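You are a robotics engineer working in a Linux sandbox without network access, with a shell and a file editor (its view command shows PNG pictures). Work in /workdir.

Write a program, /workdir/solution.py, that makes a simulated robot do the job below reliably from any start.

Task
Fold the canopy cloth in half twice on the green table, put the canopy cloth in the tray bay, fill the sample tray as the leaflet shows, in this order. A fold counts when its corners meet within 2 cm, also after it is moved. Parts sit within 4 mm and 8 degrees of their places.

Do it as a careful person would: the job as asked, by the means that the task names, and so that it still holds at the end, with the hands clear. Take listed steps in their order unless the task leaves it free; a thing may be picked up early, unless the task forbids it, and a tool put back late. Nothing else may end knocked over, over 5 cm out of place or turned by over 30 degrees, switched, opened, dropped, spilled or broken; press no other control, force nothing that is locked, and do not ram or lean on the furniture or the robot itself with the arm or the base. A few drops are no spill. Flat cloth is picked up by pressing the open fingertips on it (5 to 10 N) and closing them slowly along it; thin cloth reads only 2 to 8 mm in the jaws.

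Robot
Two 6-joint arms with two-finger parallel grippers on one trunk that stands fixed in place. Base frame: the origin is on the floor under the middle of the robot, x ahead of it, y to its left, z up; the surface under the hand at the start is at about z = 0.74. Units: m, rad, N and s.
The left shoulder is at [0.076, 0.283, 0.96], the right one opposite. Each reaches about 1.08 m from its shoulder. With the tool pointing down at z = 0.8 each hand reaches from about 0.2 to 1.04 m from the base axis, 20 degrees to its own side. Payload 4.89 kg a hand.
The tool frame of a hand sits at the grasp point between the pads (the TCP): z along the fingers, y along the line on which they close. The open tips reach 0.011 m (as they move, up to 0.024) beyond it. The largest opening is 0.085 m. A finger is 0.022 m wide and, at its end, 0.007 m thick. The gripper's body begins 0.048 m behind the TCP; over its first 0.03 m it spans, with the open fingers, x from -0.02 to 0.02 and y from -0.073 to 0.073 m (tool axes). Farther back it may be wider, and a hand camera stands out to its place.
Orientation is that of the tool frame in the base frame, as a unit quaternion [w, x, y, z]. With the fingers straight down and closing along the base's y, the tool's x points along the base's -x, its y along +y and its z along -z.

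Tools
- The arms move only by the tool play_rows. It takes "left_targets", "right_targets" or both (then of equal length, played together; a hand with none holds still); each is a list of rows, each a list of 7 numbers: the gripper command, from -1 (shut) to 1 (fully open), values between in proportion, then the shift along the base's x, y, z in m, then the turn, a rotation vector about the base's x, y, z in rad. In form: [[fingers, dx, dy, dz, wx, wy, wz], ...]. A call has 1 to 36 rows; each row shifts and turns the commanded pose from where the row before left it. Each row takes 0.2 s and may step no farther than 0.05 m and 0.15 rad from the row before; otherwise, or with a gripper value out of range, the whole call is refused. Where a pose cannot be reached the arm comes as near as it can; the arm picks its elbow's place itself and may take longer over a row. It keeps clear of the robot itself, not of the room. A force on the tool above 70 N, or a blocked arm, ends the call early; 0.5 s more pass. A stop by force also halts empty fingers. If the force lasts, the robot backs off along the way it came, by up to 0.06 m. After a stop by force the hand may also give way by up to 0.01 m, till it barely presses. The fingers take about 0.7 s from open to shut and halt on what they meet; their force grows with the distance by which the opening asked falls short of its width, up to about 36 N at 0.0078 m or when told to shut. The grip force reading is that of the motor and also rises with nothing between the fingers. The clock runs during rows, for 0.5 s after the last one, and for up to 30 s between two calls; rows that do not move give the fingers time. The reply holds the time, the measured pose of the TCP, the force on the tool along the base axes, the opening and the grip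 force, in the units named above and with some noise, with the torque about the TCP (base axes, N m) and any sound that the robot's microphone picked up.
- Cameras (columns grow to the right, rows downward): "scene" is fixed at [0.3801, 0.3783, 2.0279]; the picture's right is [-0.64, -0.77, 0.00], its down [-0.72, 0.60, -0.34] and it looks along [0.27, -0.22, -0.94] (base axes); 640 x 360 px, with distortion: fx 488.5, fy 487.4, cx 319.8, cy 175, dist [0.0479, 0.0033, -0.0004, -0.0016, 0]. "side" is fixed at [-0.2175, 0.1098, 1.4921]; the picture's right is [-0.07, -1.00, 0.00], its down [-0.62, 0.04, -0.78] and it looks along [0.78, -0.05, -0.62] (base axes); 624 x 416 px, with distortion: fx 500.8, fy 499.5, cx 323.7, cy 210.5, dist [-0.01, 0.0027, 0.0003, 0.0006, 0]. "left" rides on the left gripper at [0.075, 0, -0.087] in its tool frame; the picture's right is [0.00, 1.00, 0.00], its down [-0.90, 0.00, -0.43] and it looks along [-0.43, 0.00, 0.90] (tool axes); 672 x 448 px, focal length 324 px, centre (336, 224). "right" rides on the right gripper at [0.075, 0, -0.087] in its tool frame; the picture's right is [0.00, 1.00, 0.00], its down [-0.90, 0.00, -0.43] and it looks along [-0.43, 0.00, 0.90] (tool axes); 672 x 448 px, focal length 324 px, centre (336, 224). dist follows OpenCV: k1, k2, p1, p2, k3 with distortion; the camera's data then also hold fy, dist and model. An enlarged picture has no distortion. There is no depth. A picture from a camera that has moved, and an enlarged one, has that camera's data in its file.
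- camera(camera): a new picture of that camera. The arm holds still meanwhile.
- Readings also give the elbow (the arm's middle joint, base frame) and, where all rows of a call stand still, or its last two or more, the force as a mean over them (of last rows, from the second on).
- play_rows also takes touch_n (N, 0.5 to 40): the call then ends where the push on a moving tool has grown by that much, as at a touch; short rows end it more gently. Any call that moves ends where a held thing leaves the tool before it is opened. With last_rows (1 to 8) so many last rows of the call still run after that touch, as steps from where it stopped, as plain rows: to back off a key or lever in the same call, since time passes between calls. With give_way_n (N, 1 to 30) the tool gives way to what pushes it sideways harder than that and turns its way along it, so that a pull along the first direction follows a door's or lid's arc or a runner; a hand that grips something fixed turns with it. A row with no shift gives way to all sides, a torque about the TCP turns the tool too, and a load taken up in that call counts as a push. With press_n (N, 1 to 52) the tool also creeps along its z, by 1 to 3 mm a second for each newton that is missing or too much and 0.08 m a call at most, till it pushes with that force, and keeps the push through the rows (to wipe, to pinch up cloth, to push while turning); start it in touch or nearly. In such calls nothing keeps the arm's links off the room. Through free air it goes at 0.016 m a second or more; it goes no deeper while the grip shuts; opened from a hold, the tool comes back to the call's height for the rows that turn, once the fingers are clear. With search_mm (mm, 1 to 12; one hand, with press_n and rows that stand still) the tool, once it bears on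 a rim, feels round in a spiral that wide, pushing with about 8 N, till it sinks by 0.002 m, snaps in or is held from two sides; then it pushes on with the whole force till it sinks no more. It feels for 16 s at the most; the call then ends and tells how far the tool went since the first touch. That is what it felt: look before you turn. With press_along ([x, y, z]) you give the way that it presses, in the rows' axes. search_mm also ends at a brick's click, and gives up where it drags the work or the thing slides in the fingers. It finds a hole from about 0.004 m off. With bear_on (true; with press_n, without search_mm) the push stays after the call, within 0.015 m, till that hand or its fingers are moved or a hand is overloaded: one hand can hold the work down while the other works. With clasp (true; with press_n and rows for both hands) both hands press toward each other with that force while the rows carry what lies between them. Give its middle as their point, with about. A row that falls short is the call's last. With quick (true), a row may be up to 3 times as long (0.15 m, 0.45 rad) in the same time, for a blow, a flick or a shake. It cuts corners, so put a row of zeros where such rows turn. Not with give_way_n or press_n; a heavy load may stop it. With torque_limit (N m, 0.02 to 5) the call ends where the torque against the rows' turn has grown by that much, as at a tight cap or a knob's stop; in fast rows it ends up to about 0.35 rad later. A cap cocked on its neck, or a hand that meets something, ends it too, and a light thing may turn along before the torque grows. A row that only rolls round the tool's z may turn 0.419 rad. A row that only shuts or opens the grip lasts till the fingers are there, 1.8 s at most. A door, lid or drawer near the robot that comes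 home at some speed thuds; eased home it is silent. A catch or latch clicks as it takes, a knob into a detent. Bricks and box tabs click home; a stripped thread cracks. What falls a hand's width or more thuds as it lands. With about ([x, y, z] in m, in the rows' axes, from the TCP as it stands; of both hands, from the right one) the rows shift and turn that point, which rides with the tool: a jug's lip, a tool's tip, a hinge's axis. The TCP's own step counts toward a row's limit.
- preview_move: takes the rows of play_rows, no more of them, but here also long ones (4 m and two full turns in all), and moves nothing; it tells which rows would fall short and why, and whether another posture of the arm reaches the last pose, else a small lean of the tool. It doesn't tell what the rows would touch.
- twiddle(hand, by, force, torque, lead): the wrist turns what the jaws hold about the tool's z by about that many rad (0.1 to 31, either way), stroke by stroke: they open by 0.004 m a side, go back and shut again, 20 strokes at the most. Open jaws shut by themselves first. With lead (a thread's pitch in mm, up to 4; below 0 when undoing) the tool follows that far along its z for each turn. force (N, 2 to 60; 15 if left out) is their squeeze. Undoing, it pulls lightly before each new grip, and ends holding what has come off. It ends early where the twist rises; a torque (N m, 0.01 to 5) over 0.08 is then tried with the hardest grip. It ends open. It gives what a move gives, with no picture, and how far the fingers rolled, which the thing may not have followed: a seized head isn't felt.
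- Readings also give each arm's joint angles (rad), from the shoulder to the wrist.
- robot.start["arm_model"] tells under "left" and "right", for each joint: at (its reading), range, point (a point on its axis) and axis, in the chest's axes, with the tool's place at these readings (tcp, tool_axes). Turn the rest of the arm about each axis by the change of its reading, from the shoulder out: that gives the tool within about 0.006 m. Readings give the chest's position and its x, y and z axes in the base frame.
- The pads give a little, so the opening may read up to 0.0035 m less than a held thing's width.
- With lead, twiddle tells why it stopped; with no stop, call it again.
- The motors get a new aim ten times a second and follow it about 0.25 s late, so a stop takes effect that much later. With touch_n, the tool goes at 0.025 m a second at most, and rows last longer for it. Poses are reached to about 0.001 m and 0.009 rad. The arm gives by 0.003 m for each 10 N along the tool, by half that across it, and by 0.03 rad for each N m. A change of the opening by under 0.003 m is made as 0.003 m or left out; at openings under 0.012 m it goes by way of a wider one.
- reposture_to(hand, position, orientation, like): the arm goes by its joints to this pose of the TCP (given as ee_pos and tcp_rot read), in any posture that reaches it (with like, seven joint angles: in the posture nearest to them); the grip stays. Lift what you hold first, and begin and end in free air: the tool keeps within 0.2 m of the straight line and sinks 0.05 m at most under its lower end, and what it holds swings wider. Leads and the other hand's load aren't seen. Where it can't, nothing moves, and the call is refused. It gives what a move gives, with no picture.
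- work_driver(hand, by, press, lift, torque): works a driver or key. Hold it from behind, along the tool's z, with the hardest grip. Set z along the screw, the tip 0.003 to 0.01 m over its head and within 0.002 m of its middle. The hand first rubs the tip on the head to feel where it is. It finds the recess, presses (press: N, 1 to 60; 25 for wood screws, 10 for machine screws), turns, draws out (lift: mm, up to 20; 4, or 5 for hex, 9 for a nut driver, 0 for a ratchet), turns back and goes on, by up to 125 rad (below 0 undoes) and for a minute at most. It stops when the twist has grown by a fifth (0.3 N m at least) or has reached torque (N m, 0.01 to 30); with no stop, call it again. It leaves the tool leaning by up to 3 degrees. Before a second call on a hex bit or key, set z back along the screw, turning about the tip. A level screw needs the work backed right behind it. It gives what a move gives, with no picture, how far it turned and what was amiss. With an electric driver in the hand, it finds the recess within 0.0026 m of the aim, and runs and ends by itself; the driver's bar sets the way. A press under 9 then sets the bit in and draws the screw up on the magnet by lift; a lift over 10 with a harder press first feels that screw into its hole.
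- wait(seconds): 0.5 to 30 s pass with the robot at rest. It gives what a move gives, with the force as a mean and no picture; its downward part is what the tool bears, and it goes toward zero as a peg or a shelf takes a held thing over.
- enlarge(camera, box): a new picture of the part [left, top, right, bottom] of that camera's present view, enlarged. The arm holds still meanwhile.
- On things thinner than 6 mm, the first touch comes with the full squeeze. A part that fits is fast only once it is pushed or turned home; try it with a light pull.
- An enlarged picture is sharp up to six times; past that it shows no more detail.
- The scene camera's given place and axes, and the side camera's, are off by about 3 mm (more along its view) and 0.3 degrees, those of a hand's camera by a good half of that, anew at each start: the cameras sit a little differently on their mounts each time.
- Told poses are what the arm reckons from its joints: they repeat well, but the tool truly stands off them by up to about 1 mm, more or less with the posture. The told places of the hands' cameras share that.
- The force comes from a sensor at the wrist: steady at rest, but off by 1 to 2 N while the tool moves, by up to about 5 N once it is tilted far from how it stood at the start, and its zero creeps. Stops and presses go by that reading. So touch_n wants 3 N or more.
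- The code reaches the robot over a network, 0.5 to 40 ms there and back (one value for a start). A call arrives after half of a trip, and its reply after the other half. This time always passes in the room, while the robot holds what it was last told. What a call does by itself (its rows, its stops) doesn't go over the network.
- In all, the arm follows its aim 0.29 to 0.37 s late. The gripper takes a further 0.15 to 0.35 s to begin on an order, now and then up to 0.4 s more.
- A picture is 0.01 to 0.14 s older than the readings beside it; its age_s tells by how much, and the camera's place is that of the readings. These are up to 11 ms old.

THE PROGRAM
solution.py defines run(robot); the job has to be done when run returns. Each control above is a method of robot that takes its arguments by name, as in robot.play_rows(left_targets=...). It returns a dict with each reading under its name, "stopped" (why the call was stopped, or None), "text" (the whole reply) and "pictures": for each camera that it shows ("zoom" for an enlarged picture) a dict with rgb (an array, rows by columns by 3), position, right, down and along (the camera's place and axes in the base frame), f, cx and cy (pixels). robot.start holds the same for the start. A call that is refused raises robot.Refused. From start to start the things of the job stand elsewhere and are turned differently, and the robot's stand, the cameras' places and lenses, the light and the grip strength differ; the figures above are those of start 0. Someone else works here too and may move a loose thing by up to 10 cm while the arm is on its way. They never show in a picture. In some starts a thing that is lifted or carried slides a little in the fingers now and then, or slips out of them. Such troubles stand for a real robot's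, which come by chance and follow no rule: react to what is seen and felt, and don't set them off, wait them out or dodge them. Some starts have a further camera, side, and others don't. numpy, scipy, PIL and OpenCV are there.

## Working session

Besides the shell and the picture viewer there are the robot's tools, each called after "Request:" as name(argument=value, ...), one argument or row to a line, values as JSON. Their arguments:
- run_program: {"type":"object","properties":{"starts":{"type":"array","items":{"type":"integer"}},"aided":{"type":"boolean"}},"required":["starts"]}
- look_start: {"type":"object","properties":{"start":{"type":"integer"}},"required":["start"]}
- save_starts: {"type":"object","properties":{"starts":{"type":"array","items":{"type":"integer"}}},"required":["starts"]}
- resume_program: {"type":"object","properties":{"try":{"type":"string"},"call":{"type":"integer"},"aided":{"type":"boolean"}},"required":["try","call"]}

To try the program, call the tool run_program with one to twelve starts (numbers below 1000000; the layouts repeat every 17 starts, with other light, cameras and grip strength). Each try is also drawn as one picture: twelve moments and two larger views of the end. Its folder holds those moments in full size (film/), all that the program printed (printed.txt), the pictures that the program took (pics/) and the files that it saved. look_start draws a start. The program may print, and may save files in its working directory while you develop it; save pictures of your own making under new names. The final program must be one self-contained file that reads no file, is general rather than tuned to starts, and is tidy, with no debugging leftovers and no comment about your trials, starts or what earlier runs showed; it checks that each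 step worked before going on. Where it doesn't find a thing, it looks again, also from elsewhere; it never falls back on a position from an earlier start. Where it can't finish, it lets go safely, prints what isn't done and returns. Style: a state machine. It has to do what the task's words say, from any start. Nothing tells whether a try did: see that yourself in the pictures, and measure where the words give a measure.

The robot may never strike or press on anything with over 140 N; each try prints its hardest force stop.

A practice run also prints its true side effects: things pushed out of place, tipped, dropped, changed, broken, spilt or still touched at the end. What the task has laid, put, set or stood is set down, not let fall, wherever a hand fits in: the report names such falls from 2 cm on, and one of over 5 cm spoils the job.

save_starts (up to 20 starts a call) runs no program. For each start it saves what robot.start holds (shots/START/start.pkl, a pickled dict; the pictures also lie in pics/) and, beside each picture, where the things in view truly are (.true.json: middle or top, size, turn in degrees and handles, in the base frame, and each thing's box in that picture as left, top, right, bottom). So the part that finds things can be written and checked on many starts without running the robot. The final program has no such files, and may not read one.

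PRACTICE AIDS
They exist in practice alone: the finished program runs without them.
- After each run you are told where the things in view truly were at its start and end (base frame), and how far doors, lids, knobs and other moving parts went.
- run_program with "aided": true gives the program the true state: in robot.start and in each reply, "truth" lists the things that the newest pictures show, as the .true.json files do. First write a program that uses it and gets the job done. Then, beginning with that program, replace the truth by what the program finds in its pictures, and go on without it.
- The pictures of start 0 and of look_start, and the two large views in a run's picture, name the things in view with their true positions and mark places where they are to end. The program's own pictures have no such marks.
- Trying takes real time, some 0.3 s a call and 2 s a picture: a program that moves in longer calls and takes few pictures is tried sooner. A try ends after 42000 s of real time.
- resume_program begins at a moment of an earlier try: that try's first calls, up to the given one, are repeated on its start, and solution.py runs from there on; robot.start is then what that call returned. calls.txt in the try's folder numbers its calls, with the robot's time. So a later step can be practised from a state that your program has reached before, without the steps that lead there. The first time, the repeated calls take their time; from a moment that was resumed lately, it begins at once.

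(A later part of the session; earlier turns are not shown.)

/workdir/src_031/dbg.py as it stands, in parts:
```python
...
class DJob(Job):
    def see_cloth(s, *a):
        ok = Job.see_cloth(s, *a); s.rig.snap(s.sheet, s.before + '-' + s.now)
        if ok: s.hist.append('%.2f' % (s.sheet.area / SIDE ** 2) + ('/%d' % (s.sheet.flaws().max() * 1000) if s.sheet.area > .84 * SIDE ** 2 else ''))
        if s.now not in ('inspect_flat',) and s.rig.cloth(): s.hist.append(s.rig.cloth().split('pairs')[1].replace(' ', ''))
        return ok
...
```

Request:
run_program(
  starts=[204,205,206,207,208,209,210,213,215,216,217,219],
  aided=true,
)

```text
start 204: the program ran to its end; ended at 698 s after 419 calls; force stops 0; side effects: none; picture: runs/031_start204/film.png
truly, at the start (base frame, m): canopy cloth middle [0.931, 0.224, 0.753], its own corners [[0.91, 0.359, 0.752], [0.917, 0.258, 0.741], [0.978, 0.168, 0.741], [1.018, 0.222, 0.75]], 32% lying open; green table top [0.919, 0.156, 0.74], turned -135.0 degrees; tray bay top [0.742, 0.015, 0.745], turned -135.0 degrees; red sample handle middle [0.691, -0.185, 0.779], turned -102.0 degrees; black sample handle middle [0.507, -0.157, 0.779], turned 111.0 degrees; blue sample handle middle [0.427, -0.041, 0.779], turned 53.0 degrees; yellow sample handle middle [0.56, -0.097, 0.779], turned -43.0 degrees; black sample runner middle [0.375, 0.048, 0.762], turned 74.0 degrees; white sample runner middle [0.483, 0.016, 0.762], turned 166.0 degrees; brown sample knob middle [0.313, -0.018, 0.759], turned 105.0 degrees; pink sample knob middle [0.65, -0.121, 0.759], turned -32.0 degrees; brown sample ferrule middle [0.441, 0.044, 0.767], turned 25.0 degrees; gold sample ferrule middle [0.764, -0.296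, 0.767], turned -16.0 degrees; silver sample finial middle [0.507, -0.034, 0.755], turned 59.0 degrees; teal sample finial middle [0.649, -0.273, 0.755], turned 65.0 degrees; sample tray middle [0.677, 0.08, 0.752], turned -135.0 degrees
truly, at the end (base frame, m): canopy cloth middle [0.745, 0.016, 0.75], its own corners [[0.734, 0.097, 0.747], [0.749, 0.11, 0.746], [0.744, 0.111, 0.76], [0.73, 0.098, 0.755]], 25% lying open; green table top [0.919, 0.156, 0.74], turned -135.0 degrees; tray bay top [0.742, 0.015, 0.745], turned -135.0 degrees; red sample handle middle [0.714, 0.149, 0.784], turned 135.0 degrees; black sample handle middle [0.678, 0.116, 0.784], turned 135.0 degrees; blue sample handle middle [0.642, 0.079, 0.784], turned 135.0 degrees; yellow sample handle middle [0.609, 0.044, 0.784], turned 135.0 degrees; black sample runner middle [0.673, 0.191, 0.767], turned 42.0 degrees; white sample runner middle [0.567, 0.085, 0.767], turned -178.0 degrees; brown sample knob middle [0.637, 0.156, 0.764], turned 125.0 degrees; pink sample knob middle [0.603, 0.121, 0.764], turned -3.0 degrees; brown sample ferrule middle [0.63, 0.234, 0.772], turned -109.0 degrees; gold sample ferrule middle [0.524, 0.127, 0.772], turned 26.0 degrees; silver sample finial middle [0.594, 0.198, 0.76], turned 113.0 degrees; teal sample finial middle [0.558, 0.163, 0.76], turned 101.0 degrees; sample tray middle [0.677, 0.08, 0.752], turned -135.0 degrees
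0.32 P2 0.37 s 0.36 P2 0.65 s 0.51 P2 0.97/10 i 0.98/8 fold_once 0.50 [12,15,286] e 0.50 [15,22,276] fold_again 0.26 [13,16,25] e 0.26 [16,17,28] stow 0.27 [9,15,23] survey .pS|.pS|.pS|.pS|.pS|.pS|.pS|.pS|.pS|.pS|.pS|.pS| finish

start 205: the program ran to its end; ended at 667 s after 415 calls; force stops 0; side effects: none; picture: runs/031_start205/film.png
truly, at the start (base frame, m): canopy cloth middle [0.894, 0.279, 0.75], its own corners [[0.94, 0.423, 0.741], [0.911, 0.308, 0.741], [0.862, 0.171, 0.741], [0.956, 0.26, 0.741]], 37% lying open; green table top [0.919, 0.156, 0.74], turned -135.0 degrees; tray bay top [0.742, 0.015, 0.745], turned -135.0 degrees; red sample handle middle [0.708, -0.326, 0.779], turned 13.0 degrees; black sample handle middle [0.495, -0.184, 0.779], turned 140.0 degrees; blue sample handle middle [0.667, -0.123, 0.779], turned 35.0 degrees; yellow sample handle middle [0.576, -0.25, 0.779], turned 110.0 degrees; black sample runner middle [0.432, 0.114, 0.762], turned 174.0 degrees; white sample runner middle [0.371, -0.073, 0.762], turned -55.0 degrees; brown sample knob middle [0.557, -0.134, 0.759], turned -137.0 degrees; pink sample knob middle [0.467, 0.048, 0.759], turned -140.0 degrees; brown sample ferrule middle [0.621, -0.095, 0.767], turned -1.0 degrees; gold sample ferrule middle [0.402, 0.034, 0.767], turned 88.0 degrees; silver sample finial middle [0.547, 0.011, 0.755], turned 144.0 degrees; teal sample finial middle [0.522, -0.085, 0.755], turned -75.0 degrees; sample tray middle [0.677, 0.08, 0.752], turned -135.0 degrees
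truly, at the end (base frame, m): canopy cloth middle [0.743, 0.016, 0.749], its own corners [[0.74, 0.113, 0.747], [0.745, 0.107, 0.746], [0.735, 0.111, 0.746], [0.752, 0.104, 0.751]], 25% lying open; green table top [0.919, 0.156, 0.74], turned -135.0 degrees; tray bay top [0.739, 0.017, 0.745], turned -135.0 degrees; red sample handle middle [0.711, 0.152, 0.784], turned 136.0 degrees; black sample handle middle [0.674, 0.117, 0.784], turned 136.0 degrees; blue sample handle middle [0.639, 0.08, 0.784], turned 136.0 degrees; yellow sample handle middle [0.604, 0.044, 0.784], turned 137.0 degrees; black sample runner middle [0.669, 0.192, 0.767], turned -176.0 degrees; white sample runner middle [0.562, 0.087, 0.767], turned -46.0 degrees; brown sample knob middle [0.634, 0.157, 0.764], turned -93.0 degrees; pink sample knob middle [0.597, 0.123, 0.764], turned -131.0 degrees; brown sample ferrule middle [0.626, 0.236, 0.772], turned -118.0 degrees; gold sample ferrule middle [0.521, 0.13, 0.772], turned 82.0 degrees; silver sample finial middle [0.591, 0.201, 0.76], turned -167.0 degrees; teal sample finial middle [0.555, 0.165, 0.76], turned -59.0 degrees; sample tray middle [0.673, 0.082, 0.752], turned -135.0 degrees
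0.37 P2 0.48 s 0.52 P2 0.98/12 i 0.98/8 fold_once 0.51 [10,11,291] e 0.50 [9,11,292] fold_again 0.26 [2,5,14] e 0.26 [4,4,15] stow 0.27 [5,7,18] survey .pS|.pSA.pS|.pS|.pS|.pS|.pS|.pS|.pS|.pS|.pS|.pS|.pS| finish

start 206: the program ran to its end; ended at 870 s after 515 calls; force stops 0; side effects: none; picture: runs/031_start206/film.png
truly, at the start (base frame, m): canopy cloth middle [0.812, 0.187, 0.758], its own corners [[0.752, 0.297, 0.741], [0.803, 0.202, 0.741], [0.852, 0.159, 0.744], [0.78, 0.227, 0.777]], 22% lying open; green table top [0.94, 0.11, 0.74], turned -90.0 degrees; tray bay top [0.914, -0.115, 0.745], turned -90.0 degrees; red sample handle middle [0.966, -0.292, 0.779], turned 33.0 degrees; black sample handle middle [1.07, -0.321, 0.779], turned 177.0 degrees; blue sample handle middle [0.992, -0.394, 0.779], turned 81.0 degrees; yellow sample handle middle [0.712, -0.413, 0.779], turned 16.0 degrees; black sample runner middle [0.806, -0.362, 0.762], turned 131.0 degrees; white sample runner middle [0.638, -0.364, 0.762], turned -137.0 degrees; brown sample knob middle [0.685, -0.294, 0.759], turned -52.0 degrees; pink sample knob middle [0.755, -0.285, 0.759], turned 39.0 degrees; brown sample ferrule middle [0.883, -0.44, 0.767], turned 124.0 degrees; gold sample ferrule middle [0.872, -0.396, 0.767], turned -61.0 degrees; silver sample finial middle [0.906, -0.305, 0.755], turned 160.0 degrees; teal sample finial middle [0.809, -0.267, 0.755], turned 100.0 degrees; sample tray middle [0.822, -0.115, 0.752], turned -90.0 degrees
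truly, at the end (base frame, m): canopy cloth middle [0.912, -0.113, 0.748], its own corners [[0.843, -0.039, 0.747], [0.846, -0.048, 0.748], [0.845, -0.046, 0.746], [0.85, -0.043, 0.752]], 26% lying open; green table top [0.94, 0.11, 0.74], turned -90.0 degrees; tray bay top [0.914, -0.115, 0.745], turned -90.0 degrees; red sample handle middle [0.8, -0.041, 0.784], turned -179.0 degrees; black sample handle middle [0.798, -0.089, 0.784], turned 179.0 degrees; blue sample handle middle [0.8, -0.141, 0.784], turned -179.0 degrees; yellow sample handle middle [0.798, -0.189, 0.784], turned -180.0 degrees; black sample runner middle [0.739, -0.04, 0.767], turned -136.0 degrees; white sample runner middle [0.741, -0.19, 0.767], turned -133.0 degrees; brown sample knob middle [0.741, -0.091, 0.764], turned -44.0 degrees; pink sample knob middle [0.741, -0.141, 0.764], turned 36.0 degrees; brown sample ferrule middle [0.68, -0.04, 0.772], turned 105.0 degrees; gold sample ferrule middle [0.68, -0.189, 0.772], turned -32.0 degrees; silver sample finial middle [0.679, -0.09, 0.76], turned -146.0 degrees; teal sample finial middle [0.681, -0.14, 0.76], turned 106.0 degrees
0.22 P2 0.62 s 0.56 P2 1.00/8 i 0.98/9 fold_once 0.51 [8,8,287] e 0.50 [7,8,284] fold_again 0.27 [5,6,11] e 0.27 [6,7,13] stow 0.28 [3,7,10] survey .pS|.pA.pS|.pS|.pS|.p!? survey EpAEp!? survey EpAEpS|.pS|.pS|.pS|.pS|.pS|.pS|.pS| finish

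start 207: the program ran to its end; ended at 904 s after 517 calls; force stops 0; side effects: none; picture: runs/031_start207/film.png
truly, at the start (base frame, m): canopy cloth middle [0.868, 0.273, 0.752], its own corners [[0.827, 0.409, 0.743], [0.867, 0.327, 0.741], [0.903, 0.246, 0.741], [0.921, 0.265, 0.761]], 36% lying open; green table top [0.919, 0.156, 0.74], turned -135.0 degrees; tray bay top [0.742, 0.015, 0.745], turned -135.0 degrees; red sample handle middle [0.436, -0.109, 0.779], turned -149.0 degrees; black sample handle middle [0.537, -0.058, 0.779], turned 105.0 degrees; blue sample handle middle [0.568, -0.255, 0.779], turned -21.0 degrees; yellow sample handle middle [0.533, -0.187, 0.779], turned 52.0 degrees; black sample runner middle [0.779, -0.248, 0.762], turned -97.0 degrees; white sample runner middle [0.529, 0.018, 0.762], turned -133.0 degrees; brown sample knob middle [0.472, -0.025, 0.759], turned -128.0 degrees; pink sample knob middle [0.382, 0.075, 0.759], turned -99.0 degrees; brown sample ferrule middle [0.618, -0.184, 0.767], turned 167.0 degrees; gold sample ferrule middle [0.712, -0.276, 0.767], turned -55.0 degrees; silver sample finial middle [0.639, -0.102, 0.755], turned 86.0 degrees; teal sample finial middle [0.36, 0.016, 0.755], turned -103.0 degrees; sample tray middle [0.677, 0.08, 0.752], turned -135.0 degrees
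truly, at the end (base frame, m): canopy cloth middle [0.742, 0.017, 0.75], its own corners [[0.727, 0.101, 0.749], [0.747, 0.109, 0.752], [0.726, 0.101, 0.758], [0.745, 0.111, 0.748]], 25% lying open; green table top [0.919, 0.156, 0.74], turned -135.0 degrees; tray bay top [0.742, 0.015, 0.745], turned -135.0 degrees; red sample handle middle [0.713, 0.15, 0.784], turned 134.0 degrees; black sample handle middle [0.677, 0.115, 0.784], turned 135.0 degrees; blue sample handle middle [0.643, 0.078, 0.784], turned 136.0 degrees; yellow sample handle middle [0.608, 0.043, 0.784], turned 135.0 degrees; black sample runner middle [0.672, 0.19, 0.767], turned -45.0 degrees; white sample runner middle [0.566, 0.084, 0.767], turned -132.0 degrees; brown sample knob middle [0.638, 0.156, 0.764], turned -96.0 degrees; pink sample knob middle [0.601, 0.121, 0.764], turned -100.0 degrees; brown sample ferrule middle [0.629, 0.233, 0.772], turned 58.0 degrees; gold sample ferrule middle [0.523, 0.127, 0.772], turned -21.0 degrees; silver sample finial middle [0.594, 0.197, 0.76], turned 143.0 degrees; teal sample finial middle [0.559, 0.162, 0.76], turned -105.0 degrees; sample tray middle [0.677, 0.08, 0.752], turned -135.0 degrees
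0.36 P2 0.50 s 0.48 P2 0.80 s 0.65 P1 0.41 s 0.41 s 0.45 P2 0.33 s 0.34 P2 0.77 s 0.54 P2 0.99/12 i 0.99/12 P2 1.00/10 i 1.00/10 fold_once 0.50 [4,26,288] e 0.50 [12,26,289] fold_again 0.26 [10,10,26] e 0.26 [9,11,27] stow 0.27 [5,9,24] survey .pS|.pS|.pS|.pS|.pS|.pS|.pS|.pS|.pS|.pS|.pS|.pS| finish

start 208: the program ran to its end; ended at 802 s after 465 calls; force stops 0; side effects: none; picture: runs/031_start208/film.png
truly, at the start (base frame, m): canopy cloth middle [0.858, 0.254, 0.755], its own corners [[0.74, 0.301, 0.741], [0.836, 0.264, 0.741], [0.899, 0.257, 0.741], [0.844, 0.281, 0.77]], 27% lying open; green table top [0.94, 0.16, 0.74], turned -90.0 degrees; tray bay top [0.914, -0.065, 0.745], turned -90.0 degrees; red sample handle middle [0.857, -0.322, 0.779], turned -37.0 degrees; black sample handle middle [1.063, -0.156, 0.779], turned 148.0 degrees; blue sample handle middle [0.742, -0.381, 0.779], turned 125.0 degrees; yellow sample handle middle [0.929, -0.381, 0.779], turned -118.0 degrees; black sample runner middle [0.982, -0.218, 0.762], turned 32.0 degrees; white sample runner middle [0.78, -0.314, 0.762], turned -169.0 degrees; brown sample knob middle [0.716, -0.231, 0.759], turned -177.0 degrees; pink sample knob middle [0.665, -0.332, 0.759], turned 16.0 degrees; brown sample ferrule middle [1.042, -0.289, 0.767], turned -124.0 degrees; gold sample ferrule middle [0.769, -0.25, 0.767], turned 169.0 degrees; silver sample finial middle [0.663, -0.227, 0.755], turned 139.0 degrees; teal sample finial middle [0.928, -0.304, 0.755], turned -151.0 degrees; sample tray middle [0.822, -0.065, 0.752], turned -90.0 degrees
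truly, at the end (base frame, m): canopy cloth middle [0.913, -0.063, 0.749], its own corners [[0.845, 0.01, 0.75], [0.847, 0.002, 0.747], [0.843, 0.001, 0.746], [0.862, -0.004, 0.76]], 26% lying open; green table top [0.94, 0.16, 0.74], turned -90.0 degrees; tray bay top [0.914, -0.065, 0.745], turned -90.0 degrees; red sample handle middle [0.799, 0.009, 0.784], turned 180.0 degrees; black sample handle middle [0.798, -0.04, 0.784], turned -180.0 degrees; blue sample handle middle [0.798, -0.091, 0.784], turned -179.0 degrees; yellow sample handle middle [0.798, -0.139, 0.784], turned -179.0 degrees; black sample runner middle [0.739, 0.01, 0.767], turned 93.0 degrees; white sample runner middle [0.739, -0.14, 0.767], turned 179.0 degrees; brown sample knob middle [0.739, -0.04, 0.764], turned -142.0 degrees; pink sample knob middle [0.74, -0.091, 0.764], turned 69.0 degrees; brown sample ferrule middle [0.679, 0.01, 0.772], turned 163.0 degrees; gold sample ferrule middle [0.68, -0.14, 0.772], turned -173.0 degrees; silver sample finial middle [0.68, -0.04, 0.76], turned -165.0 degrees; teal sample finial middle [0.68, -0.09, 0.76], turned -123.0 degrees
0.28 s 0.32 P2 0.44 s 0.44 P2 0.98/16 i 0.97/12 P2 0.99/6 fold_once 0.51 [8,20,290] e 0.50 [8,18,288] fold_again 0.27 [6,8,23] e 0.27 [8,9,25] stow 0.28 [4,9,25] survey .pS|.pA.pS|.pS|.pS|.pS|.pS|.pS|.p!? survey EpS|.pS|.pS|.pS|.pS| finish

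start 209: the program ran to its end; ended at 847 s after 481 calls; force stops 0; side effects: none; picture: runs/031_start209/film.png
truly, at the start (base frame, m): canopy cloth middle [0.959, 0.318, 0.757], its own corners [[0.966, 0.44, 0.755], [0.948, 0.347, 0.74], [0.988, 0.199, 0.741], [1.022, 0.279, 0.741]], 25% lying open; green table top [0.919, 0.226, 0.74], turned -135.0 degrees; tray bay top [0.742, 0.086, 0.745], turned -135.0 degrees; red sample handle middle [0.66, -0.118, 0.779], turned -19.0 degrees; black sample handle middle [0.615, -0.228, 0.779], turned -118.0 degrees; blue sample handle middle [0.512, -0.061, 0.779], turned 170.0 degrees; yellow sample handle middle [0.813, -0.202, 0.779], turned 166.0 degrees; black sample runner middle [0.685, -0.054, 0.762], turned -63.0 degrees; white sample runner middle [0.337, 0.037, 0.762], turned 76.0 degrees; brown sample knob middle [0.436, 0.164, 0.759], turned 157.0 degrees; pink sample knob middle [0.475, 0.019, 0.759], turned -177.0 degrees; brown sample ferrule middle [0.77, -0.122, 0.767], turned 119.0 degrees; gold sample ferrule middle [0.62, -0.052, 0.767], turned 113.0 degrees; silver sample finial middle [0.557, 0.025, 0.755], turned -83.0 degrees; teal sample finial middle [0.543, 0.08, 0.755], turned -37.0 degrees; sample tray middle [0.677, 0.151, 0.752], turned -135.0 degrees
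truly, at the end (base frame, m): canopy cloth middle [0.745, 0.088, 0.75], its own corners [[0.748, 0.165, 0.754], [0.745, 0.174, 0.758], [0.73, 0.172, 0.758], [0.742, 0.183, 0.758]], 25% lying open; green table top [0.919, 0.226, 0.74], turned -135.0 degrees; tray bay top [0.741, 0.085, 0.745], turned -135.0 degrees; red sample handle middle [0.713, 0.22, 0.784], turned 136.0 degrees; black sample handle middle [0.677, 0.185, 0.784], turned 135.0 degrees; blue sample handle middle [0.642, 0.15, 0.784], turned 136.0 degrees; yellow sample handle middle [0.607, 0.114, 0.784], turned 134.0 degrees; black sample runner middle [0.67, 0.262, 0.767], turned -91.0 degrees; white sample runner middle [0.565, 0.156, 0.767], turned 48.0 degrees; brown sample knob middle [0.636, 0.226, 0.764], turned 180.0 degrees; pink sample knob middle [0.6, 0.191, 0.764], turned -159.0 degrees; brown sample ferrule middle [0.629, 0.304, 0.772], turned 169.0 degrees; gold sample ferrule middle [0.523, 0.198, 0.772], turned 142.0 degrees; silver sample finial middle [0.594, 0.268, 0.76], turned -120.0 degrees; teal sample finial middle [0.558, 0.233, 0.76], turned -36.0 degrees
0.24 s 0.26 P2 0.61 s 0.57 P2 0.84 s 0.66 P2 1.01/11 i 1.01/11 P2 0.97/18 i 0.98/12 s 0.70 P2 0.99/9 i 1.00/9 fold_once 0.49 [8,18,281] e 0.50 [11,18,283] fold_again 0.26 [8,14,21] e 0.26 [12,16,21] stow 0.26 [9,10,20] survey .pS|.pS|.pS|.pS|.pS|.pS|.pS|.pS|.pS|.pS|.pS|.pS| finish

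start 210: the program ran to its end; ended at 1417 s after 754 calls; force stops 0; side effects: none; picture: runs/031_start210/film.png
truly, at the start (base frame, m): canopy cloth middle [0.784, 0.128, 0.756], its own corners [[0.689, 0.23, 0.755], [0.759, 0.154, 0.741], [0.863, 0.104, 0.741], [0.861, 0.183, 0.741]], 30% lying open; green table top [0.94, 0.06, 0.74], turned -90.0 degrees; tray bay top [0.914, -0.165, 0.745], turned -90.0 degrees; red sample handle middle [0.823, -0.316, 0.779], turned 77.0 degrees; black sample handle middle [0.977, -0.372, 0.779], turned 117.0 degrees; blue sample handle middle [1.109, -0.384, 0.779], turned 71.0 degrees; yellow sample handle middle [0.832, -0.481, 0.779], turned 143.0 degrees; black sample runner middle [0.872, -0.379, 0.762], turned -173.0 degrees; white sample runner middle [0.627, -0.341, 0.762], turned 176.0 degrees; brown sample knob middle [0.725, -0.351, 0.759], turned 71.0 degrees; pink sample knob middle [1.009, -0.44, 0.759], turned 51.0 degrees; brown sample ferrule middle [0.643, -0.446, 0.767], turned 158.0 degrees; gold sample ferrule middle [0.763, -0.453, 0.767], turned -124.0 degrees; silver sample finial middle [0.788, -0.394, 0.755], turned 73.0 degrees; teal sample finial middle [1.04, -0.327, 0.755], turned -17.0 degrees
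truly, at the end (base frame, m): canopy cloth middle [0.918, -0.164, 0.75], its own corners [[0.856, -0.108, 0.748], [0.85, -0.125, 0.75], [0.846, -0.102, 0.747], [0.844, -0.104, 0.746]], 25% lying open; green table top [0.94, 0.06, 0.74], turned -90.0 degrees; tray bay top [0.91, -0.164, 0.745], turned -91.0 degrees; red sample handle middle [0.795, -0.088, 0.784], turned 179.0 degrees; black sample handle middle [0.794, -0.138, 0.784], turned -180.0 degrees; blue sample handle middle [0.795, -0.188, 0.784], turned 178.0 degrees; yellow sample handle middle [0.794, -0.238, 0.784], turned -180.0 degrees; black sample runner middle [0.737, -0.087, 0.767], turned -132.0 degrees; white sample runner middle [0.736, -0.237, 0.767], turned -179.0 degrees; brown sample knob middle [0.736, -0.137, 0.764], turned 80.0 degrees; pink sample knob middle [0.736, -0.187, 0.764], turned 45.0 degrees; brown sample ferrule middle [0.676, -0.088, 0.772], turned 147.0 degrees; gold sample ferrule middle [0.674, -0.236, 0.772], turned -99.0 degrees; silver sample finial middle [0.676, -0.137, 0.76], turned 125.0 degrees; teal sample finial middle [0.675, -0.187, 0.76], turned -43.0 degrees
0.29 miss 0.30 miss 0.30 miss 0.30 miss 0.29 s 0.32 P2 0.82 P2 0.84 P2 0.84/51 i 0.86/54 s 0.76 P2 1.00/9 i 0.96/15 P2 1.00/11 i 0.96/16 P2 1.00/11 i 0.96/16 P2 0.99/13 i 0.97/18 P2 1.00/12 i 0.96/16 P2 0.99/14 i 0.88/44 P2 1.00/12 i 0.97/15 fold_once 0.49 [4,40,279] e 0.48 [4,43,274] fold_again 0.26 [4,4,24] e 0.26 [6,9,23] stow 0.26 [2,12,24] survey .pS|.pS|.pA.pS|.pS|.pSA.pS|.pS|.pS|.pS|.pS|.pS|.pS|.pA.pS| finish

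start 213: the program ran to its end; ended at 1309 s after 729 calls; force stops 0; side effects: none; picture: runs/031_start213/film.png
truly, at the start (base frame, m): canopy cloth middle [0.917, 0.247, 0.755], its own corners [[0.877, 0.364, 0.755], [0.899, 0.278, 0.741], [0.953, 0.126, 0.741], [1.012, 0.238, 0.741]], 29% lying open; green table top [0.919, 0.156, 0.74], turned -135.0 degrees; tray bay top [0.742, 0.015, 0.745], turned -135.0 degrees; red sample handle middle [0.675, -0.166, 0.779], turned -134.0 degrees; black sample handle middle [0.786, -0.304, 0.779], turned -126.0 degrees; blue sample handle middle [0.548, -0.143, 0.779], turned 45.0 degrees; yellow sample handle middle [0.682, -0.312, 0.779], turned 18.0 degrees; black sample runner middle [0.515, -0.036, 0.762], turned -27.0 degrees; white sample runner middle [0.473, -0.081, 0.762], turned -171.0 degrees; brown sample knob middle [0.417, -0.028, 0.759], turned 170.0 degrees; pink sample knob middle [0.48, 0.009, 0.759], turned -156.0 degrees; brown sample ferrule middle [0.4, 0.069, 0.767], turned -177.0 degrees; gold sample ferrule middle [0.569, -0.007, 0.767], turned -11.0 degrees; silver sample finial middle [0.603, -0.234, 0.755], turned -169.0 degrees; teal sample finial middle [0.566, -0.085, 0.755], turned -45.0 degrees; sample tray middle [0.677, 0.08, 0.752], turned -135.0 degrees
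truly, at the end (base frame, m): canopy cloth middle [0.744, 0.027, 0.749], its own corners [[0.754, 0.117, 0.75], [0.736, 0.116, 0.749], [0.742, 0.121, 0.749], [0.739, 0.121, 0.746]], 26% lying open; green table top [0.919, 0.156, 0.74], turned -135.0 degrees; tray bay top [0.74, 0.019, 0.745], turned -135.0 degrees; red sample handle middle [0.712, 0.153, 0.784], turned 139.0 degrees; black sample handle middle [0.676, 0.118, 0.784], turned 136.0 degrees; blue sample handle middle [0.64, 0.084, 0.784], turned 136.0 degrees; yellow sample handle middle [0.605, 0.046, 0.784], turned 135.0 degrees; black sample runner middle [0.671, 0.194, 0.767], turned 0.0 degrees; white sample runner middle [0.565, 0.089, 0.767], turned -178.0 degrees; brown sample knob middle [0.636, 0.159, 0.764], turned -164.0 degrees; pink sample knob middle [0.601, 0.124, 0.764], turned -146.0 degrees; brown sample ferrule middle [0.628, 0.238, 0.772], turned 103.0 degrees; gold sample ferrule middle [0.522, 0.132, 0.772], turned 0.0 degrees; silver sample finial middle [0.592, 0.202, 0.76], turned -97.0 degrees; teal sample finial middle [0.557, 0.167, 0.76], turned -27.0 degrees; sample tray middle [0.675, 0.084, 0.752], turned -135.0 degrees
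0.29 P2 0.76 s 0.66 P2 0.81 P2 0.80 s 0.75 P2 0.83 P2 0.83 P2 0.83 P2 0.80 s 0.66 P2 0.99/13 i 0.98/13 s 0.76 miss 0.78 P2 0.73 s 0.54 P2 0.99/11 i 0.98/9 fold_once 0.49 [8,15,283] e 0.49 [7,16,284] fold_again 0.27 [4,8,21] e 0.27 [7,8,19] stow 0.27 [4,7,18] survey .pS|.p!? survey EpAEpSA.pS|.pS|.pS|.pS|.pS|.pS|.pS|.p!? survey EpAEpS|.pS|.pS|.pS| finish

start 215: the program ran to its end; ended at 1288 s after 719 calls; force stops 0; side effects: none; picture: runs/031_start215/film.png
truly, at the start (base frame, m): canopy cloth middle [0.814, 0.281, 0.756], its own corners [[0.703, 0.323, 0.755], [0.779, 0.283, 0.741], [0.927, 0.242, 0.741], [0.862, 0.366, 0.741]], 29% lying open; green table top [0.94, 0.16, 0.74], turned -90.0 degrees; tray bay top [0.914, -0.065, 0.745], turned -90.0 degrees; red sample handle middle [0.827, -0.284, 0.779], turned -22.0 degrees; black sample handle middle [0.846, -0.395, 0.779], turned -105.0 degrees; blue sample handle middle [1.041, -0.317, 0.779], turned 147.0 degrees; yellow sample handle middle [0.737, -0.295, 0.779], turned 110.0 degrees; black sample runner middle [0.651, -0.222, 0.762], turned -122.0 degrees; white sample runner middle [0.69, -0.395, 0.762], turned -133.0 degrees; brown sample knob middle [0.743, -0.212, 0.759], turned 147.0 degrees; pink sample knob middle [0.763, -0.362, 0.759], turned 59.0 degrees; brown sample ferrule middle [1.084, -0.158, 0.767], turned 42.0 degrees; gold sample ferrule middle [0.89, -0.323, 0.767], turned 150.0 degrees; silver sample finial middle [0.972, -0.262, 0.755], turned 139.0 degrees; teal sample finial middle [0.947, -0.322, 0.755], turned -58.0 degrees
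truly, at the end (base frame, m): canopy cloth middle [0.91, -0.067, 0.75], its own corners [[0.864, 0.004, 0.746], [0.853, -0.025, 0.761], [0.843, 0.011, 0.748], [0.84, 0.004, 0.746]], 27% lying open; green table top [0.94, 0.16, 0.74], turned -90.0 degrees; tray bay top [0.902, -0.067, 0.745], turned -92.0 degrees; red sample handle middle [0.79, 0.013, 0.784], turned 178.0 degrees; black sample handle middle [0.787, -0.037, 0.784], turned 179.0 degrees; blue sample handle middle [0.786, -0.088, 0.784], turned 178.0 degrees; yellow sample handle middle [0.784, -0.136, 0.784], turned 178.0 degrees; black sample runner middle [0.731, 0.015, 0.767], turned -90.0 degrees; white sample runner middle [0.725, -0.135, 0.767], turned -90.0 degrees; brown sample knob middle [0.73, -0.036, 0.764], turned 161.0 degrees; pink sample knob middle [0.728, -0.086, 0.764], turned 85.0 degrees; brown sample ferrule middle [0.67, 0.018, 0.772], turned 105.0 degrees; gold sample ferrule middle [0.666, -0.133, 0.772], turned 175.0 degrees; silver sample finial middle [0.669, -0.034, 0.76], turned 119.0 degrees; teal sample finial middle [0.667, -0.083, 0.76], turned -31.0 degrees
0.28 s 0.32 P2 0.73 s 0.62 P2 0.69 P2 0.63 s 0.57 P2 0.98/18 i 0.96/15 P2 0.99/13 i 0.97/12 P2 0.97/18 i 0.98/17 P2 0.98/15 i 0.98/16 P2 0.99/10 i 0.99/6 fold_once 0.51 [10,38,281] e 0.51 [10,35,282] fold_again 0.26 [7,14,38] e 0.27 [7,17,39] stow 0.29 [8,23,40] survey .pS|.pSA.pSA.pS|.pA.pS|.p!? survey EpS|.pS|.pS|.pS|.pS|.pA.pS|.pS|.pA.pS|.pS| finish

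start 216: the program ran to its end; ended at 913 s after 548 calls; force stops 0; side effects: none; picture: runs/031_start216/film.png
truly, at the start (base frame, m): canopy cloth middle [0.837, 0.172, 0.753], its own corners [[0.78, 0.297, 0.753], [0.806, 0.197, 0.741], [0.887, 0.073, 0.741], [0.869, 0.187, 0.765]], 31% lying open; green table top [0.94, 0.06, 0.74], turned -90.0 degrees; tray bay top [0.914, -0.165, 0.745], turned -90.0 degrees; red sample handle middle [0.79, -0.483, 0.779], turned -53.0 degrees; black sample handle middle [0.904, -0.315, 0.779], turned -157.0 degrees; blue sample handle middle [1.101, -0.35, 0.779], turned -49.0 degrees; yellow sample handle middle [0.97, -0.39, 0.779], turned 118.0 degrees; black sample runner middle [0.792, -0.376, 0.762], turned -40.0 degrees; white sample runner middle [0.614, -0.352, 0.762], turned 117.0 degrees; brown sample knob middle [0.928, -0.466, 0.759], turned -140.0 degrees; pink sample knob middle [0.881, -0.391, 0.759], turned 56.0 degrees; brown sample ferrule middle [0.694, -0.347, 0.767], turned 80.0 degrees; gold sample ferrule middle [0.675, -0.397, 0.767], turned -44.0 degrees; silver sample finial middle [0.851, -0.505, 0.755], turned 174.0 degrees; teal sample finial middle [0.694, -0.44, 0.755], turned 96.0 degrees; sample tray middle [0.822, -0.165, 0.752], turned -90.0 degrees
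truly, at the end (base frame, m): canopy cloth middle [0.912, -0.162, 0.749], its own corners [[0.848, -0.099, 0.75], [0.846, -0.099, 0.748], [0.846, -0.092, 0.76], [0.845, -0.093, 0.76]], 26% lying open; green table top [0.94, 0.06, 0.74], turned -90.0 degrees; tray bay top [0.914, -0.165, 0.745], turned -90.0 degrees; red sample handle middle [0.799, -0.09, 0.784], turned -179.0 degrees; black sample handle middle [0.8, -0.14, 0.784], turned -180.0 degrees; blue sample handle middle [0.798, -0.189, 0.784], turned 178.0 degrees; yellow sample handle middle [0.798, -0.241, 0.784], turned 180.0 degrees; black sample runner middle [0.739, -0.09, 0.767], turned -46.0 degrees; white sample runner middle [0.739, -0.24, 0.767], turned 134.0 degrees; brown sample knob middle [0.739, -0.141, 0.764], turned -92.0 degrees; pink sample knob middle [0.739, -0.191, 0.764], turned 85.0 degrees; brown sample ferrule middle [0.68, -0.091, 0.772], turned 135.0 degrees; gold sample ferrule middle [0.68, -0.241, 0.772], turned -14.0 degrees; silver sample finial middle [0.679, -0.14, 0.76], turned -124.0 degrees; teal sample finial middle [0.681, -0.191, 0.76], turned 124.0 degrees
0.31 P2 0.66 s 0.62 P2 0.87/41 i 0.84/53 P2 0.92/25 i 0.87/36 s 0.84/34 P2 0.96/13 i 0.97/11 fold_once 0.50 [2,4,282] e 0.49 [5,6,278] fold_again 0.27 [1,4,17] e 0.27 [2,5,15] stow 0.27 [1,3,14] survey .pS|.pS|.p!? survey EpA.pS|.pS|.pS|.pS|.pS|.pS|.pS|.pS|.pS|.pS| finish

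start 217: the program ran to its end; ended at 313 s after 148 calls; force stops 0; side effects: none; picture: runs/031_start217/film.png
truly, at the start (base frame, m): canopy cloth middle [0.786, 0.164, 0.755], its own corners [[0.693, 0.245, 0.75], [0.749, 0.183, 0.741], [0.86, 0.074, 0.741], [0.874, 0.229, 0.741]], 30% lying open; green table top [0.94, 0.11, 0.74], turned -90.0 degrees; tray bay top [0.914, -0.115, 0.745], turned -90.0 degrees; red sample handle middle [1.101, -0.281, 0.779], turned 7.0 degrees; black sample handle middle [0.761, -0.377, 0.779], turned -84.0 degrees; blue sample handle middle [0.839, -0.285, 0.779], turned -156.0 degrees; yellow sample handle middle [0.946, -0.316, 0.779], turned 156.0 degrees; black sample runner middle [0.92, -0.417, 0.762], turned 129.0 degrees; white sample runner middle [0.64, -0.269, 0.762], turned 38.0 degrees; brown sample knob middle [0.647, -0.419, 0.759], turned 22.0 degrees; pink sample knob middle [1.03, -0.317, 0.759], turned 139.0 degrees; brown sample ferrule middle [0.866, -0.45, 0.767], turned -27.0 degrees; gold sample ferrule middle [0.767, -0.455, 0.767], turned 173.0 degrees; silver sample finial middle [0.703, -0.287, 0.755], turned 145.0 degrees; teal sample finial middle [0.847, -0.367, 0.755], turned 15.0 degrees; sample tray middle [0.822, -0.115, 0.752], turned -90.0 degrees
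truly, at the end (base frame, m): canopy cloth middle [0.726, -0.331, 0.761], its own corners [[0.821, -0.289, 0.74], [0.71, -0.192, 0.783], [0.68, -0.3, 0.741], [0.744, -0.368, 0.76]], 35% lying open; green table top [0.94, 0.11, 0.74], turned -90.0 degrees; tray bay top [0.914, -0.115, 0.745], turned -90.0 degrees; red sample handle middle [1.101, -0.281, 0.779], turned 7.0 degrees; black sample handle middle [0.76, -0.383, 0.779], turned -80.0 degrees; blue sample handle middle [0.839, -0.285, 0.779], turned -156.0 degrees; yellow sample handle middle [0.946, -0.316, 0.779], turned 156.0 degrees; black sample runner middle [0.92, -0.417, 0.762], turned 129.0 degrees; white sample runner middle [0.64, -0.27, 0.762], turned 37.0 degrees; brown sample knob middle [0.647, -0.419, 0.759], turned 22.0 degrees; pink sample knob middle [1.03, -0.317, 0.759], turned 139.0 degrees; brown sample ferrule middle [0.866, -0.45, 0.767], turned -27.0 degrees; gold sample ferrule middle [0.767, -0.455, 0.767], turned 173.0 degrees; silver sample finial middle [0.703, -0.287, 0.755], turned 145.0 degrees; teal sample finial middle [0.847, -0.367, 0.755], turned 15.0 degrees
Not done: the cloth could not be spread out
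0.29 miss 0.29 miss 0.30 miss 0.31 miss 0.33 P2 0.74 s 0.66 miss 0.66 P2 0.43 miss finish

start 219: the program ran to its end; ended at 933 s after 553 calls; force stops 0; side effects: none; picture: runs/031_start219/film.png
truly, at the start (base frame, m): canopy cloth middle [0.837, 0.354, 0.76], its own corners [[0.84, 0.465, 0.755], [0.86, 0.366, 0.741], [0.891, 0.291, 0.744], [0.873, 0.397, 0.771]], 17% lying open; green table top [0.919, 0.156, 0.74], turned -135.0 degrees; tray bay top [0.742, 0.015, 0.745], turned -135.0 degrees; red sample handle middle [0.562, -0.26, 0.779], turned -8.0 degrees; black sample handle middle [0.729, -0.251, 0.779], turned 138.0 degrees; blue sample handle middle [0.509, -0.033, 0.779], turned 98.0 degrees; yellow sample handle middle [0.821, -0.337, 0.779], turned -158.0 degrees; black sample runner middle [0.402, -0.025, 0.762], turned -162.0 degrees; white sample runner middle [0.469, 0.029, 0.762], turned 113.0 degrees; brown sample knob middle [0.42, 0.082, 0.759], turned 86.0 degrees; pink sample knob middle [0.696, -0.186, 0.759], turned 170.0 degrees; brown sample ferrule middle [0.562, -0.128, 0.767], turned 15.0 degrees; gold sample ferrule middle [0.428, -0.067, 0.767], turned -150.0 degrees; silver sample finial middle [0.371, -0.068, 0.755], turned 48.0 degrees; teal sample finial middle [0.636, -0.136, 0.755], turned 127.0 degrees; sample tray middle [0.677, 0.08, 0.752], turned -135.0 degrees
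truly, at the end (base frame, m): canopy cloth middle [0.746, 0.016, 0.749], its own corners [[0.728, 0.095, 0.746], [0.747, 0.109, 0.746], [0.746, 0.113, 0.746], [0.76, 0.105, 0.753]], 26% lying open; green table top [0.919, 0.156, 0.74], turned -135.0 degrees; tray bay top [0.742, 0.015, 0.745], turned -135.0 degrees; red sample handle middle [0.715, 0.149, 0.784], turned 135.0 degrees; black sample handle middle [0.679, 0.114, 0.784], turned 135.0 degrees; blue sample handle middle [0.643, 0.079, 0.784], turned 136.0 degrees; yellow sample handle middle [0.606, 0.043, 0.784], turned 136.0 degrees; black sample runner middle [0.672, 0.192, 0.767], turned 178.0 degrees; white sample runner middle [0.566, 0.085, 0.767], turned 93.0 degrees; brown sample knob middle [0.637, 0.156, 0.764], turned 105.0 degrees; pink sample knob middle [0.603, 0.12, 0.764], turned -153.0 degrees; brown sample ferrule middle [0.63, 0.234, 0.772], turned -100.0 degrees; gold sample ferrule middle [0.523, 0.127, 0.772], turned -143.0 degrees; silver sample finial middle [0.593, 0.198, 0.76], turned 102.0 degrees; teal sample finial middle [0.558, 0.162, 0.76], turned 150.0 degrees; sample tray middle [0.677, 0.08, 0.752], turned -135.0 degrees
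0.17 P2 0.48 s 0.47 P2 0.92/35 i 0.92/35 s 0.75 P2 0.98/18 i 0.97/19 P2 0.98/15 i 0.98/17 P2 0.97/18 i 0.87/34 P2 0.99/14 i 0.99/13 fold_once 0.51 [13,19,290] e 0.50 [14,23,290] fold_again 0.26 [7,11,32] e 0.26 [7,12,34] stow 0.27 [4,15,34] survey .pS|.pS|.pS|.pS|.pS|.p!? survey EpS|.pS|.pS|.pS|.pS|.pS|.pS| finish
```

```bash
cd /workdir && for n in 204 205 206 207 208 209 210 213 215 216 219; do echo == $n; awk '/STATE fold_once/{print last} /SNAP/{last=$0} /SNAP (fold_once|fold_again|stow)/{print} /CENTRE/{print $1,$2,$3,$4,$5,$6,$7,$8,$9,$10,$11}' runs/031_start$n/notes.txt | sed 's/SNAP//; s/inspect_//g; s/, /,/g' | cut -c1-200; cat runs/031_start$n/end.txt; done
```

```text
== 204
114 247  smooth-flat [[-179,-25,1],[-203,-285,4],[82,-301,6],[90,-22,1]] top12 pairs[262,269,394] area0.98 sides [277. 284. 272. 271.] flaws [7. 8. 5. 8.]
116 251 CENTRE [0.4 6.7 0. ] lean [0. 0.] [[-179,
117 251 CENTRE [0.2 3.7 0. ] lean [-0.2 0.012] [[-179,
132 286  fold_once-strip [[-181,-153,2],[-182,-138,1],[105,-146,1],[94,-141,4]] top18 pairs[12,15,286] area0.50 sides [276. 132. 293. 144.] flaws [83. 89. 96. 92.]
162 336  fold_again-packet [[75,-203,2],[92,-202,1],[88,-195,17],[71,-197,12]] top17 pairs[13,16,25] area0.26 sides [141. 146. 141. 144.] flaws [85. 84. 84. 90.]
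187 389  stow-bay [[173,-93,7],[154,-92,6],[156,-96,20],[175,-96,15]] top21 pairs[9,15,23] area0.27 sides [145. 145. 146. 143.] flaws [85. 83. 83. 83.]
END [ 7. -0.  0.] [  90. -194.    0.] 0.01
== 205
89 181  smooth-flat [[74,-6,2],[-195,-31,1],[-183,-311,4],[95,-283,1]] top8 pairs[271,278,399] area0.98 sides [277. 273. 273. 283.] flaws [8. 6. 5. 8.]
91 184 CENTRE [-0.4 3.9 0. ] lean [0. 0.] [[74,
92 184 CENTRE [-0.4 4.2 0. ] lean [-0.159 -0.015] [[74,
107 217  fold_once-strip [[93,-143,4],[-188,-141,3],[-197,-141,1],[82,-141,3]] top10 pairs[10,11,291] area0.51 sides [279. 139. 290. 141.] flaws [84. 87. 86. 90.]
137 266  fold_again-packet [[70,-177,1],[72,-187,2],[71,-179,1],[73,-191,4]] top18 pairs[2,5,14] area0.26 sides [142. 144. 144. 140.] flaws [85. 83. 89. 87.]
162 319  stow-bay [[149,-85,7],[150,-78,6],[154,-87,6],[147,-71,11]] top23 pairs[5,7,18] area0.27 sides [147. 142. 146. 149.] flaws [85. 84. 83. 81.]
END [2. 4. 0.] [  73. -178.    0.] 0.01
== 206
90 194  smooth-flat [[57,-22,1],[-214,-37,5],[-208,-320,11],[73,-301,1]] top11 pairs[272,280,398] area0.98 sides [278. 275. 268. 282.] flaws [ 4.  9.  9. 10.]
92 198 CENTRE [-0.1 1.7 0. ] lean [0. 0.] [[57,
93 198 CENTRE [-0.1 4.3 0. ] lean [0. 0.] [[57,
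108 233  fold_once-strip [[99,-137,5],[-183,-140,7],[-188,-137,1],[97,-144,1]] top9 pairs[8,8,287] area0.51 sides [278. 140. 288. 141.] flaws [84. 85. 86. 88.]
138 282  fold_again-packet [[19,-196,3],[9,-201,4],[11,-198,1],[14,-199,7]] top19 pairs[5,6,11] area0.27 sides [142. 142. 148. 143.] flaws [83. 83. 84. 92.]
165 341  stow-bay [[151,-102,7],[160,-99,8],[158,-100,6],[155,-95,12]] top23 pairs[3,7,10] area0.28 sides [149. 148. 146. 148.] flaws [82. 87. 82. 81.]
END [ 2. -4.  0.] [  11. -199.    0.] 0.01
== 207
209 459  smooth-flat [[-171,-307,11],[109,-288,2],[84,-8,1],[-196,-33,2]] top11 pairs[275,281,398] area1.00 sides [282. 279. 281. 277.] flaws [10.  2.  1.  4.]
211 464 CENTRE [-0.1 1.3 0. ] lean [0. 0.] [[-171,
212 464 CENTRE [-0.3 3.1 0. ] lean [-0.119 -0.011] [[-171,
227 496  fold_once-strip [[-182,-159,6],[103,-166,1],[105,-162,2],[-175,-135,1]] top17 pairs[4,26,288] area0.50 sides [280. 133. 289. 142.] flaws [85. 93. 91. 90.]
257 546  fold_again-packet [[57,-193,4],[82,-195,10],[64,-189,9],[83,-199,1]] top23 pairs[10,10,26] area0.26 sides [143. 142. 140. 145.] flaws [85. 84. 90. 89.]
282 598  stow-bay [[174,-95,9],[154,-87,12],[175,-96,18],[154,-89,8]] top23 pairs[5,9,24] area0.27 sides [142. 146. 146. 142.] flaws [87. 85. 82. 84.]
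END [ 3. -4.  0.] [  83. -192.    0.] -0.01
== 208
118 265  spread-flat [[60,-27,1],[-216,-16,1],[-234,-297,5],[48,-303,3]] top7 pairs[276,276,400] area0.99 sides [280. 273. 281. 279.] flaws [5. 7. 5. 5.]
120 269 CENTRE [0.2 5.5 0. ] lean [0. 0.] [[60,
121 269 CENTRE [0.2 6.5 0. ] lean [0. 0.] [[60,
136 311  fold_once-strip [[93,-140,2],[-189,-140,2],[-197,-139,1],[76,-151,0]] top10 pairs[8,20,290] area0.51 sides [278. 137. 290. 144.] flaws [82. 86. 88. 88.]
166 360  fold_again-packet [[67,-185,4],[60,-192,2],[60,-186,1],[54,-200,15]] top18 pairs[6,8,23] area0.27 sides [141. 142. 149. 143.] flaws [84. 84. 85. 92.]
192 418  stow-bay [[148,-91,10],[156,-89,7],[157,-93,6],[162,-73,20]] top22 pairs[4,9,25] area0.28 sides [152. 143. 144. 149.] flaws [82. 84. 83. 82.]
END [3. 0. 0.] [  60. -188.    0.] 0.01
== 209
167 372  smooth-flat [[-172,-298,1],[88,-295,2],[86,-18,1],[-197,-24,2]] top11 pairs[260,275,393] area1.00 sides [278. 278. 284. 276.] flaws [9. 9. 2. 5.]
169 376 CENTRE [ 0. -0.3 0. ] lean [0. 0.]
170 376 CENTRE [-0.1 5.6 0. ] lean [-0.36 -0.007] [[-172,
185 411  fold_once-strip [[-162,-149,10],[100,-174,1],[105,-168,1],[-174,-136,14]] top26 pairs[8,18,281] area0.49 sides [281. 127. 288. 143.] flaws [84. 96. 96. 82.]
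215 462  fold_again-packet [[73,-211,10],[76,-201,20],[65,-192,14],[82,-197,16]] top29 pairs[8,14,21] area0.26 sides [142. 142. 140. 143.] flaws [85. 85. 86. 86.]
240 515  stow-bay [[166,-81,14],[162,-89,18],[174,-98,18],[158,-98,18]] top32 pairs[9,10,20] area0.26 sides [139. 147. 144. 137.] flaws [87. 85. 86. 86.]
END [3. 2. 0.] [  82. -191.    0.] 0.02
== 210
401 891  smooth-flat [[66,-306,1],[66,-45,4],[-205,-37,3],[-206,-318,7]] top11 pairs[261,271,385] area0.97 sides [277. 273. 269. 278.] flaws [ 7. 16. 10.  8.]
403 896 CENTRE [-0. -1.5 0. ] lean [0. 0.] [[66,
404 896 CENTRE [-0.1 -1.8 0. ] lean [0. 0.] [[66,
419 932  fold_once-strip [[99,-163,11],[62,-147,14],[-179,-139,5],[-179,-140,1]] top25 pairs[4,40,279] area0.49 sides [278. 135. 280. 142.] flaws [ 85.  90. 104.  85.]
449 979  fold_again-packet [[-62,-188,4],[-65,-191,5],[-41,-189,5],[-42,-189,1]] top28 pairs[4,4,24] area0.26 sides [141. 142. 138. 141.] flaws [85. 86. 91. 90.]
476 1038  stow-bay [[168,-73,8],[185,-78,10],[162,-83,7],[163,-85,6]] top29 pairs[2,12,24] area0.26 sides [131. 147. 148. 144.] flaws [90. 91. 80. 84.]
END [-0. -4.  0.] [ -41. -186.    0.] -0.02
== 213
299 649  smooth-flat [[108,-293,1],[92,-17,12],[-183,-33,7],[-166,-310,1]] top12 pairs[275,276,391] area0.98 sides [273. 272. 278. 281.] flaws [9. 6. 6. 2.]
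301 652 CENTRE [ 0. -0. 0.] lean [0. 0.] [[108,
302 652 CENTRE [ 0. -0.3 0. ] lean [-0.12 -0.008]
317 690  fold_once-strip [[90,-141,13],[93,-156,14],[-183,-139,8],[-189,-141,3]] top21 pairs[8,15,283] area0.49 sides [279. 125. 285. 147.] flaws [86. 93. 98. 83.]
347 740  fold_again-packet [[89,-197,5],[71,-186,1],[86,-190,4],[85,-187,1]] top23 pairs[4,8,21] area0.27 sides [144. 144. 141. 148.] flaws [85. 83. 88. 91.]
372 793  stow-bay [[150,-75,10],[163,-87,9],[155,-86,9],[157,-88,6]] top23 pairs[4,7,18] area0.27 sides [142. 144. 147. 144.] flaws [87. 83. 83. 83.]
END [ 6. -3.  0.] [  86. -187.    0.] 0.0
== 215
302 650  smooth-flat [[-223,-304,1],[56,-307,13],[59,-28,5],[-220,-30,1]] top13 pairs[274,279,395] area0.99 sides [281. 280. 280. 272.] flaws [5. 6. 4. 6.]
304 655 CENTRE [-0. -1.1 0. ] lean [0. 0.] [[-223,
305 655 CENTRE [0. 1.9 0. ] lean [0. 0.] [[-223,
320 688  fold_once-strip [[-181,-151,3],[85,-175,0],[98,-140,4],[-183,-141,1]] top20 pairs[10,38,281] area0.51 sides [278. 146. 284. 138.] flaws [86. 89. 86. 91.]
350 735  fold_again-packet [[46,-188,1],[33,-199,20],[66,-187,4],[60,-186,1]] top26 pairs[7,14,38] area0.26 sides [153. 144. 140. 139.] flaws [91. 87. 89. 90.]
376 791  stow-bay [[162,-66,6],[191,-76,21],[155,-88,8],[162,-90,6]] top30 pairs[8,23,40] area0.29 sides [148. 140. 160. 159.] flaws [86. 94. 86. 88.]
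END [3. 1. 0.] [  62. -188.    0.] 0.01
== 216
195 402  smooth-flat [[-223,-17,4],[-236,-291,1],[38,-306,1],[48,-24,1]] top13 pairs[271,274,390] area0.97 sides [268. 280. 278. 272.] flaws [ 8. 12.  4. 11.]
197 406 CENTRE [0.2 5.6 0. ] lean [0. 0.] [[-223,
198 406 CENTRE [-0. -0.7 0. ] lean [0. 0.] [[-223,
213 441  fold_once-strip [[-190,-142,4],[-192,-143,5],[90,-139,2],[86,-140,2]] top14 pairs[2,4,282] area0.50 sides [279. 140. 282. 139.] flaws [85. 84. 88. 90.]
243 488  fold_again-packet [[-52,-203,4],[-48,-202,3],[-43,-196,16],[-44,-196,16]] top19 pairs[1,4,17] area0.27 sides [143. 145. 143. 145.] flaws [83. 83. 83. 88.]
270 547  stow-bay [[156,-96,10],[156,-98,8],[149,-98,20],[149,-99,20]] top23 pairs[1,3,14] area0.27 sides [145. 149. 146. 141.] flaws [84. 85. 83. 85.]
END [-5.  1.  0.] [ -47. -195.    0.] 0.05
== 219
217 449  smooth-flat [[-188,-297,19],[-202,-32,1],[80,-12,3],[86,-292,1]] top19 pairs[266,274,392] area0.99 sides [278. 277. 285. 272.] flaws [14.  7.  4.  6.]
219 453 CENTRE [ 0.1 -0.9 0. ] lean [0. 0.]
220 453 CENTRE [-0.2 3.3 0. ] lean [-0.12 -0.008] [[-188,
235 484  fold_once-strip [[-198,-160,1],[-193,-144,10],[91,-144,5],[79,-143,1]] top15 pairs[13,19,290] area0.51 sides [285. 132. 286. 143.] flaws [84. 91. 89. 85.]
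265 533  fold_again-packet [[53,-176,1],[76,-181,2],[75,-174,2],[82,-189,8]] top17 pairs[7,11,32] area0.26 sides [140. 146. 145. 144.] flaws [88. 85. 92. 83.]
290 585  stow-bay [[172,-79,6],[149,-76,6],[147,-79,6],[143,-64,13]] top21 pairs[4,15,34] area0.27 sides [148. 144. 145. 146.] flaws [87. 82. 84. 82.]
END [3. 1. 0.] [  77. -176.    0.] 0.01
```

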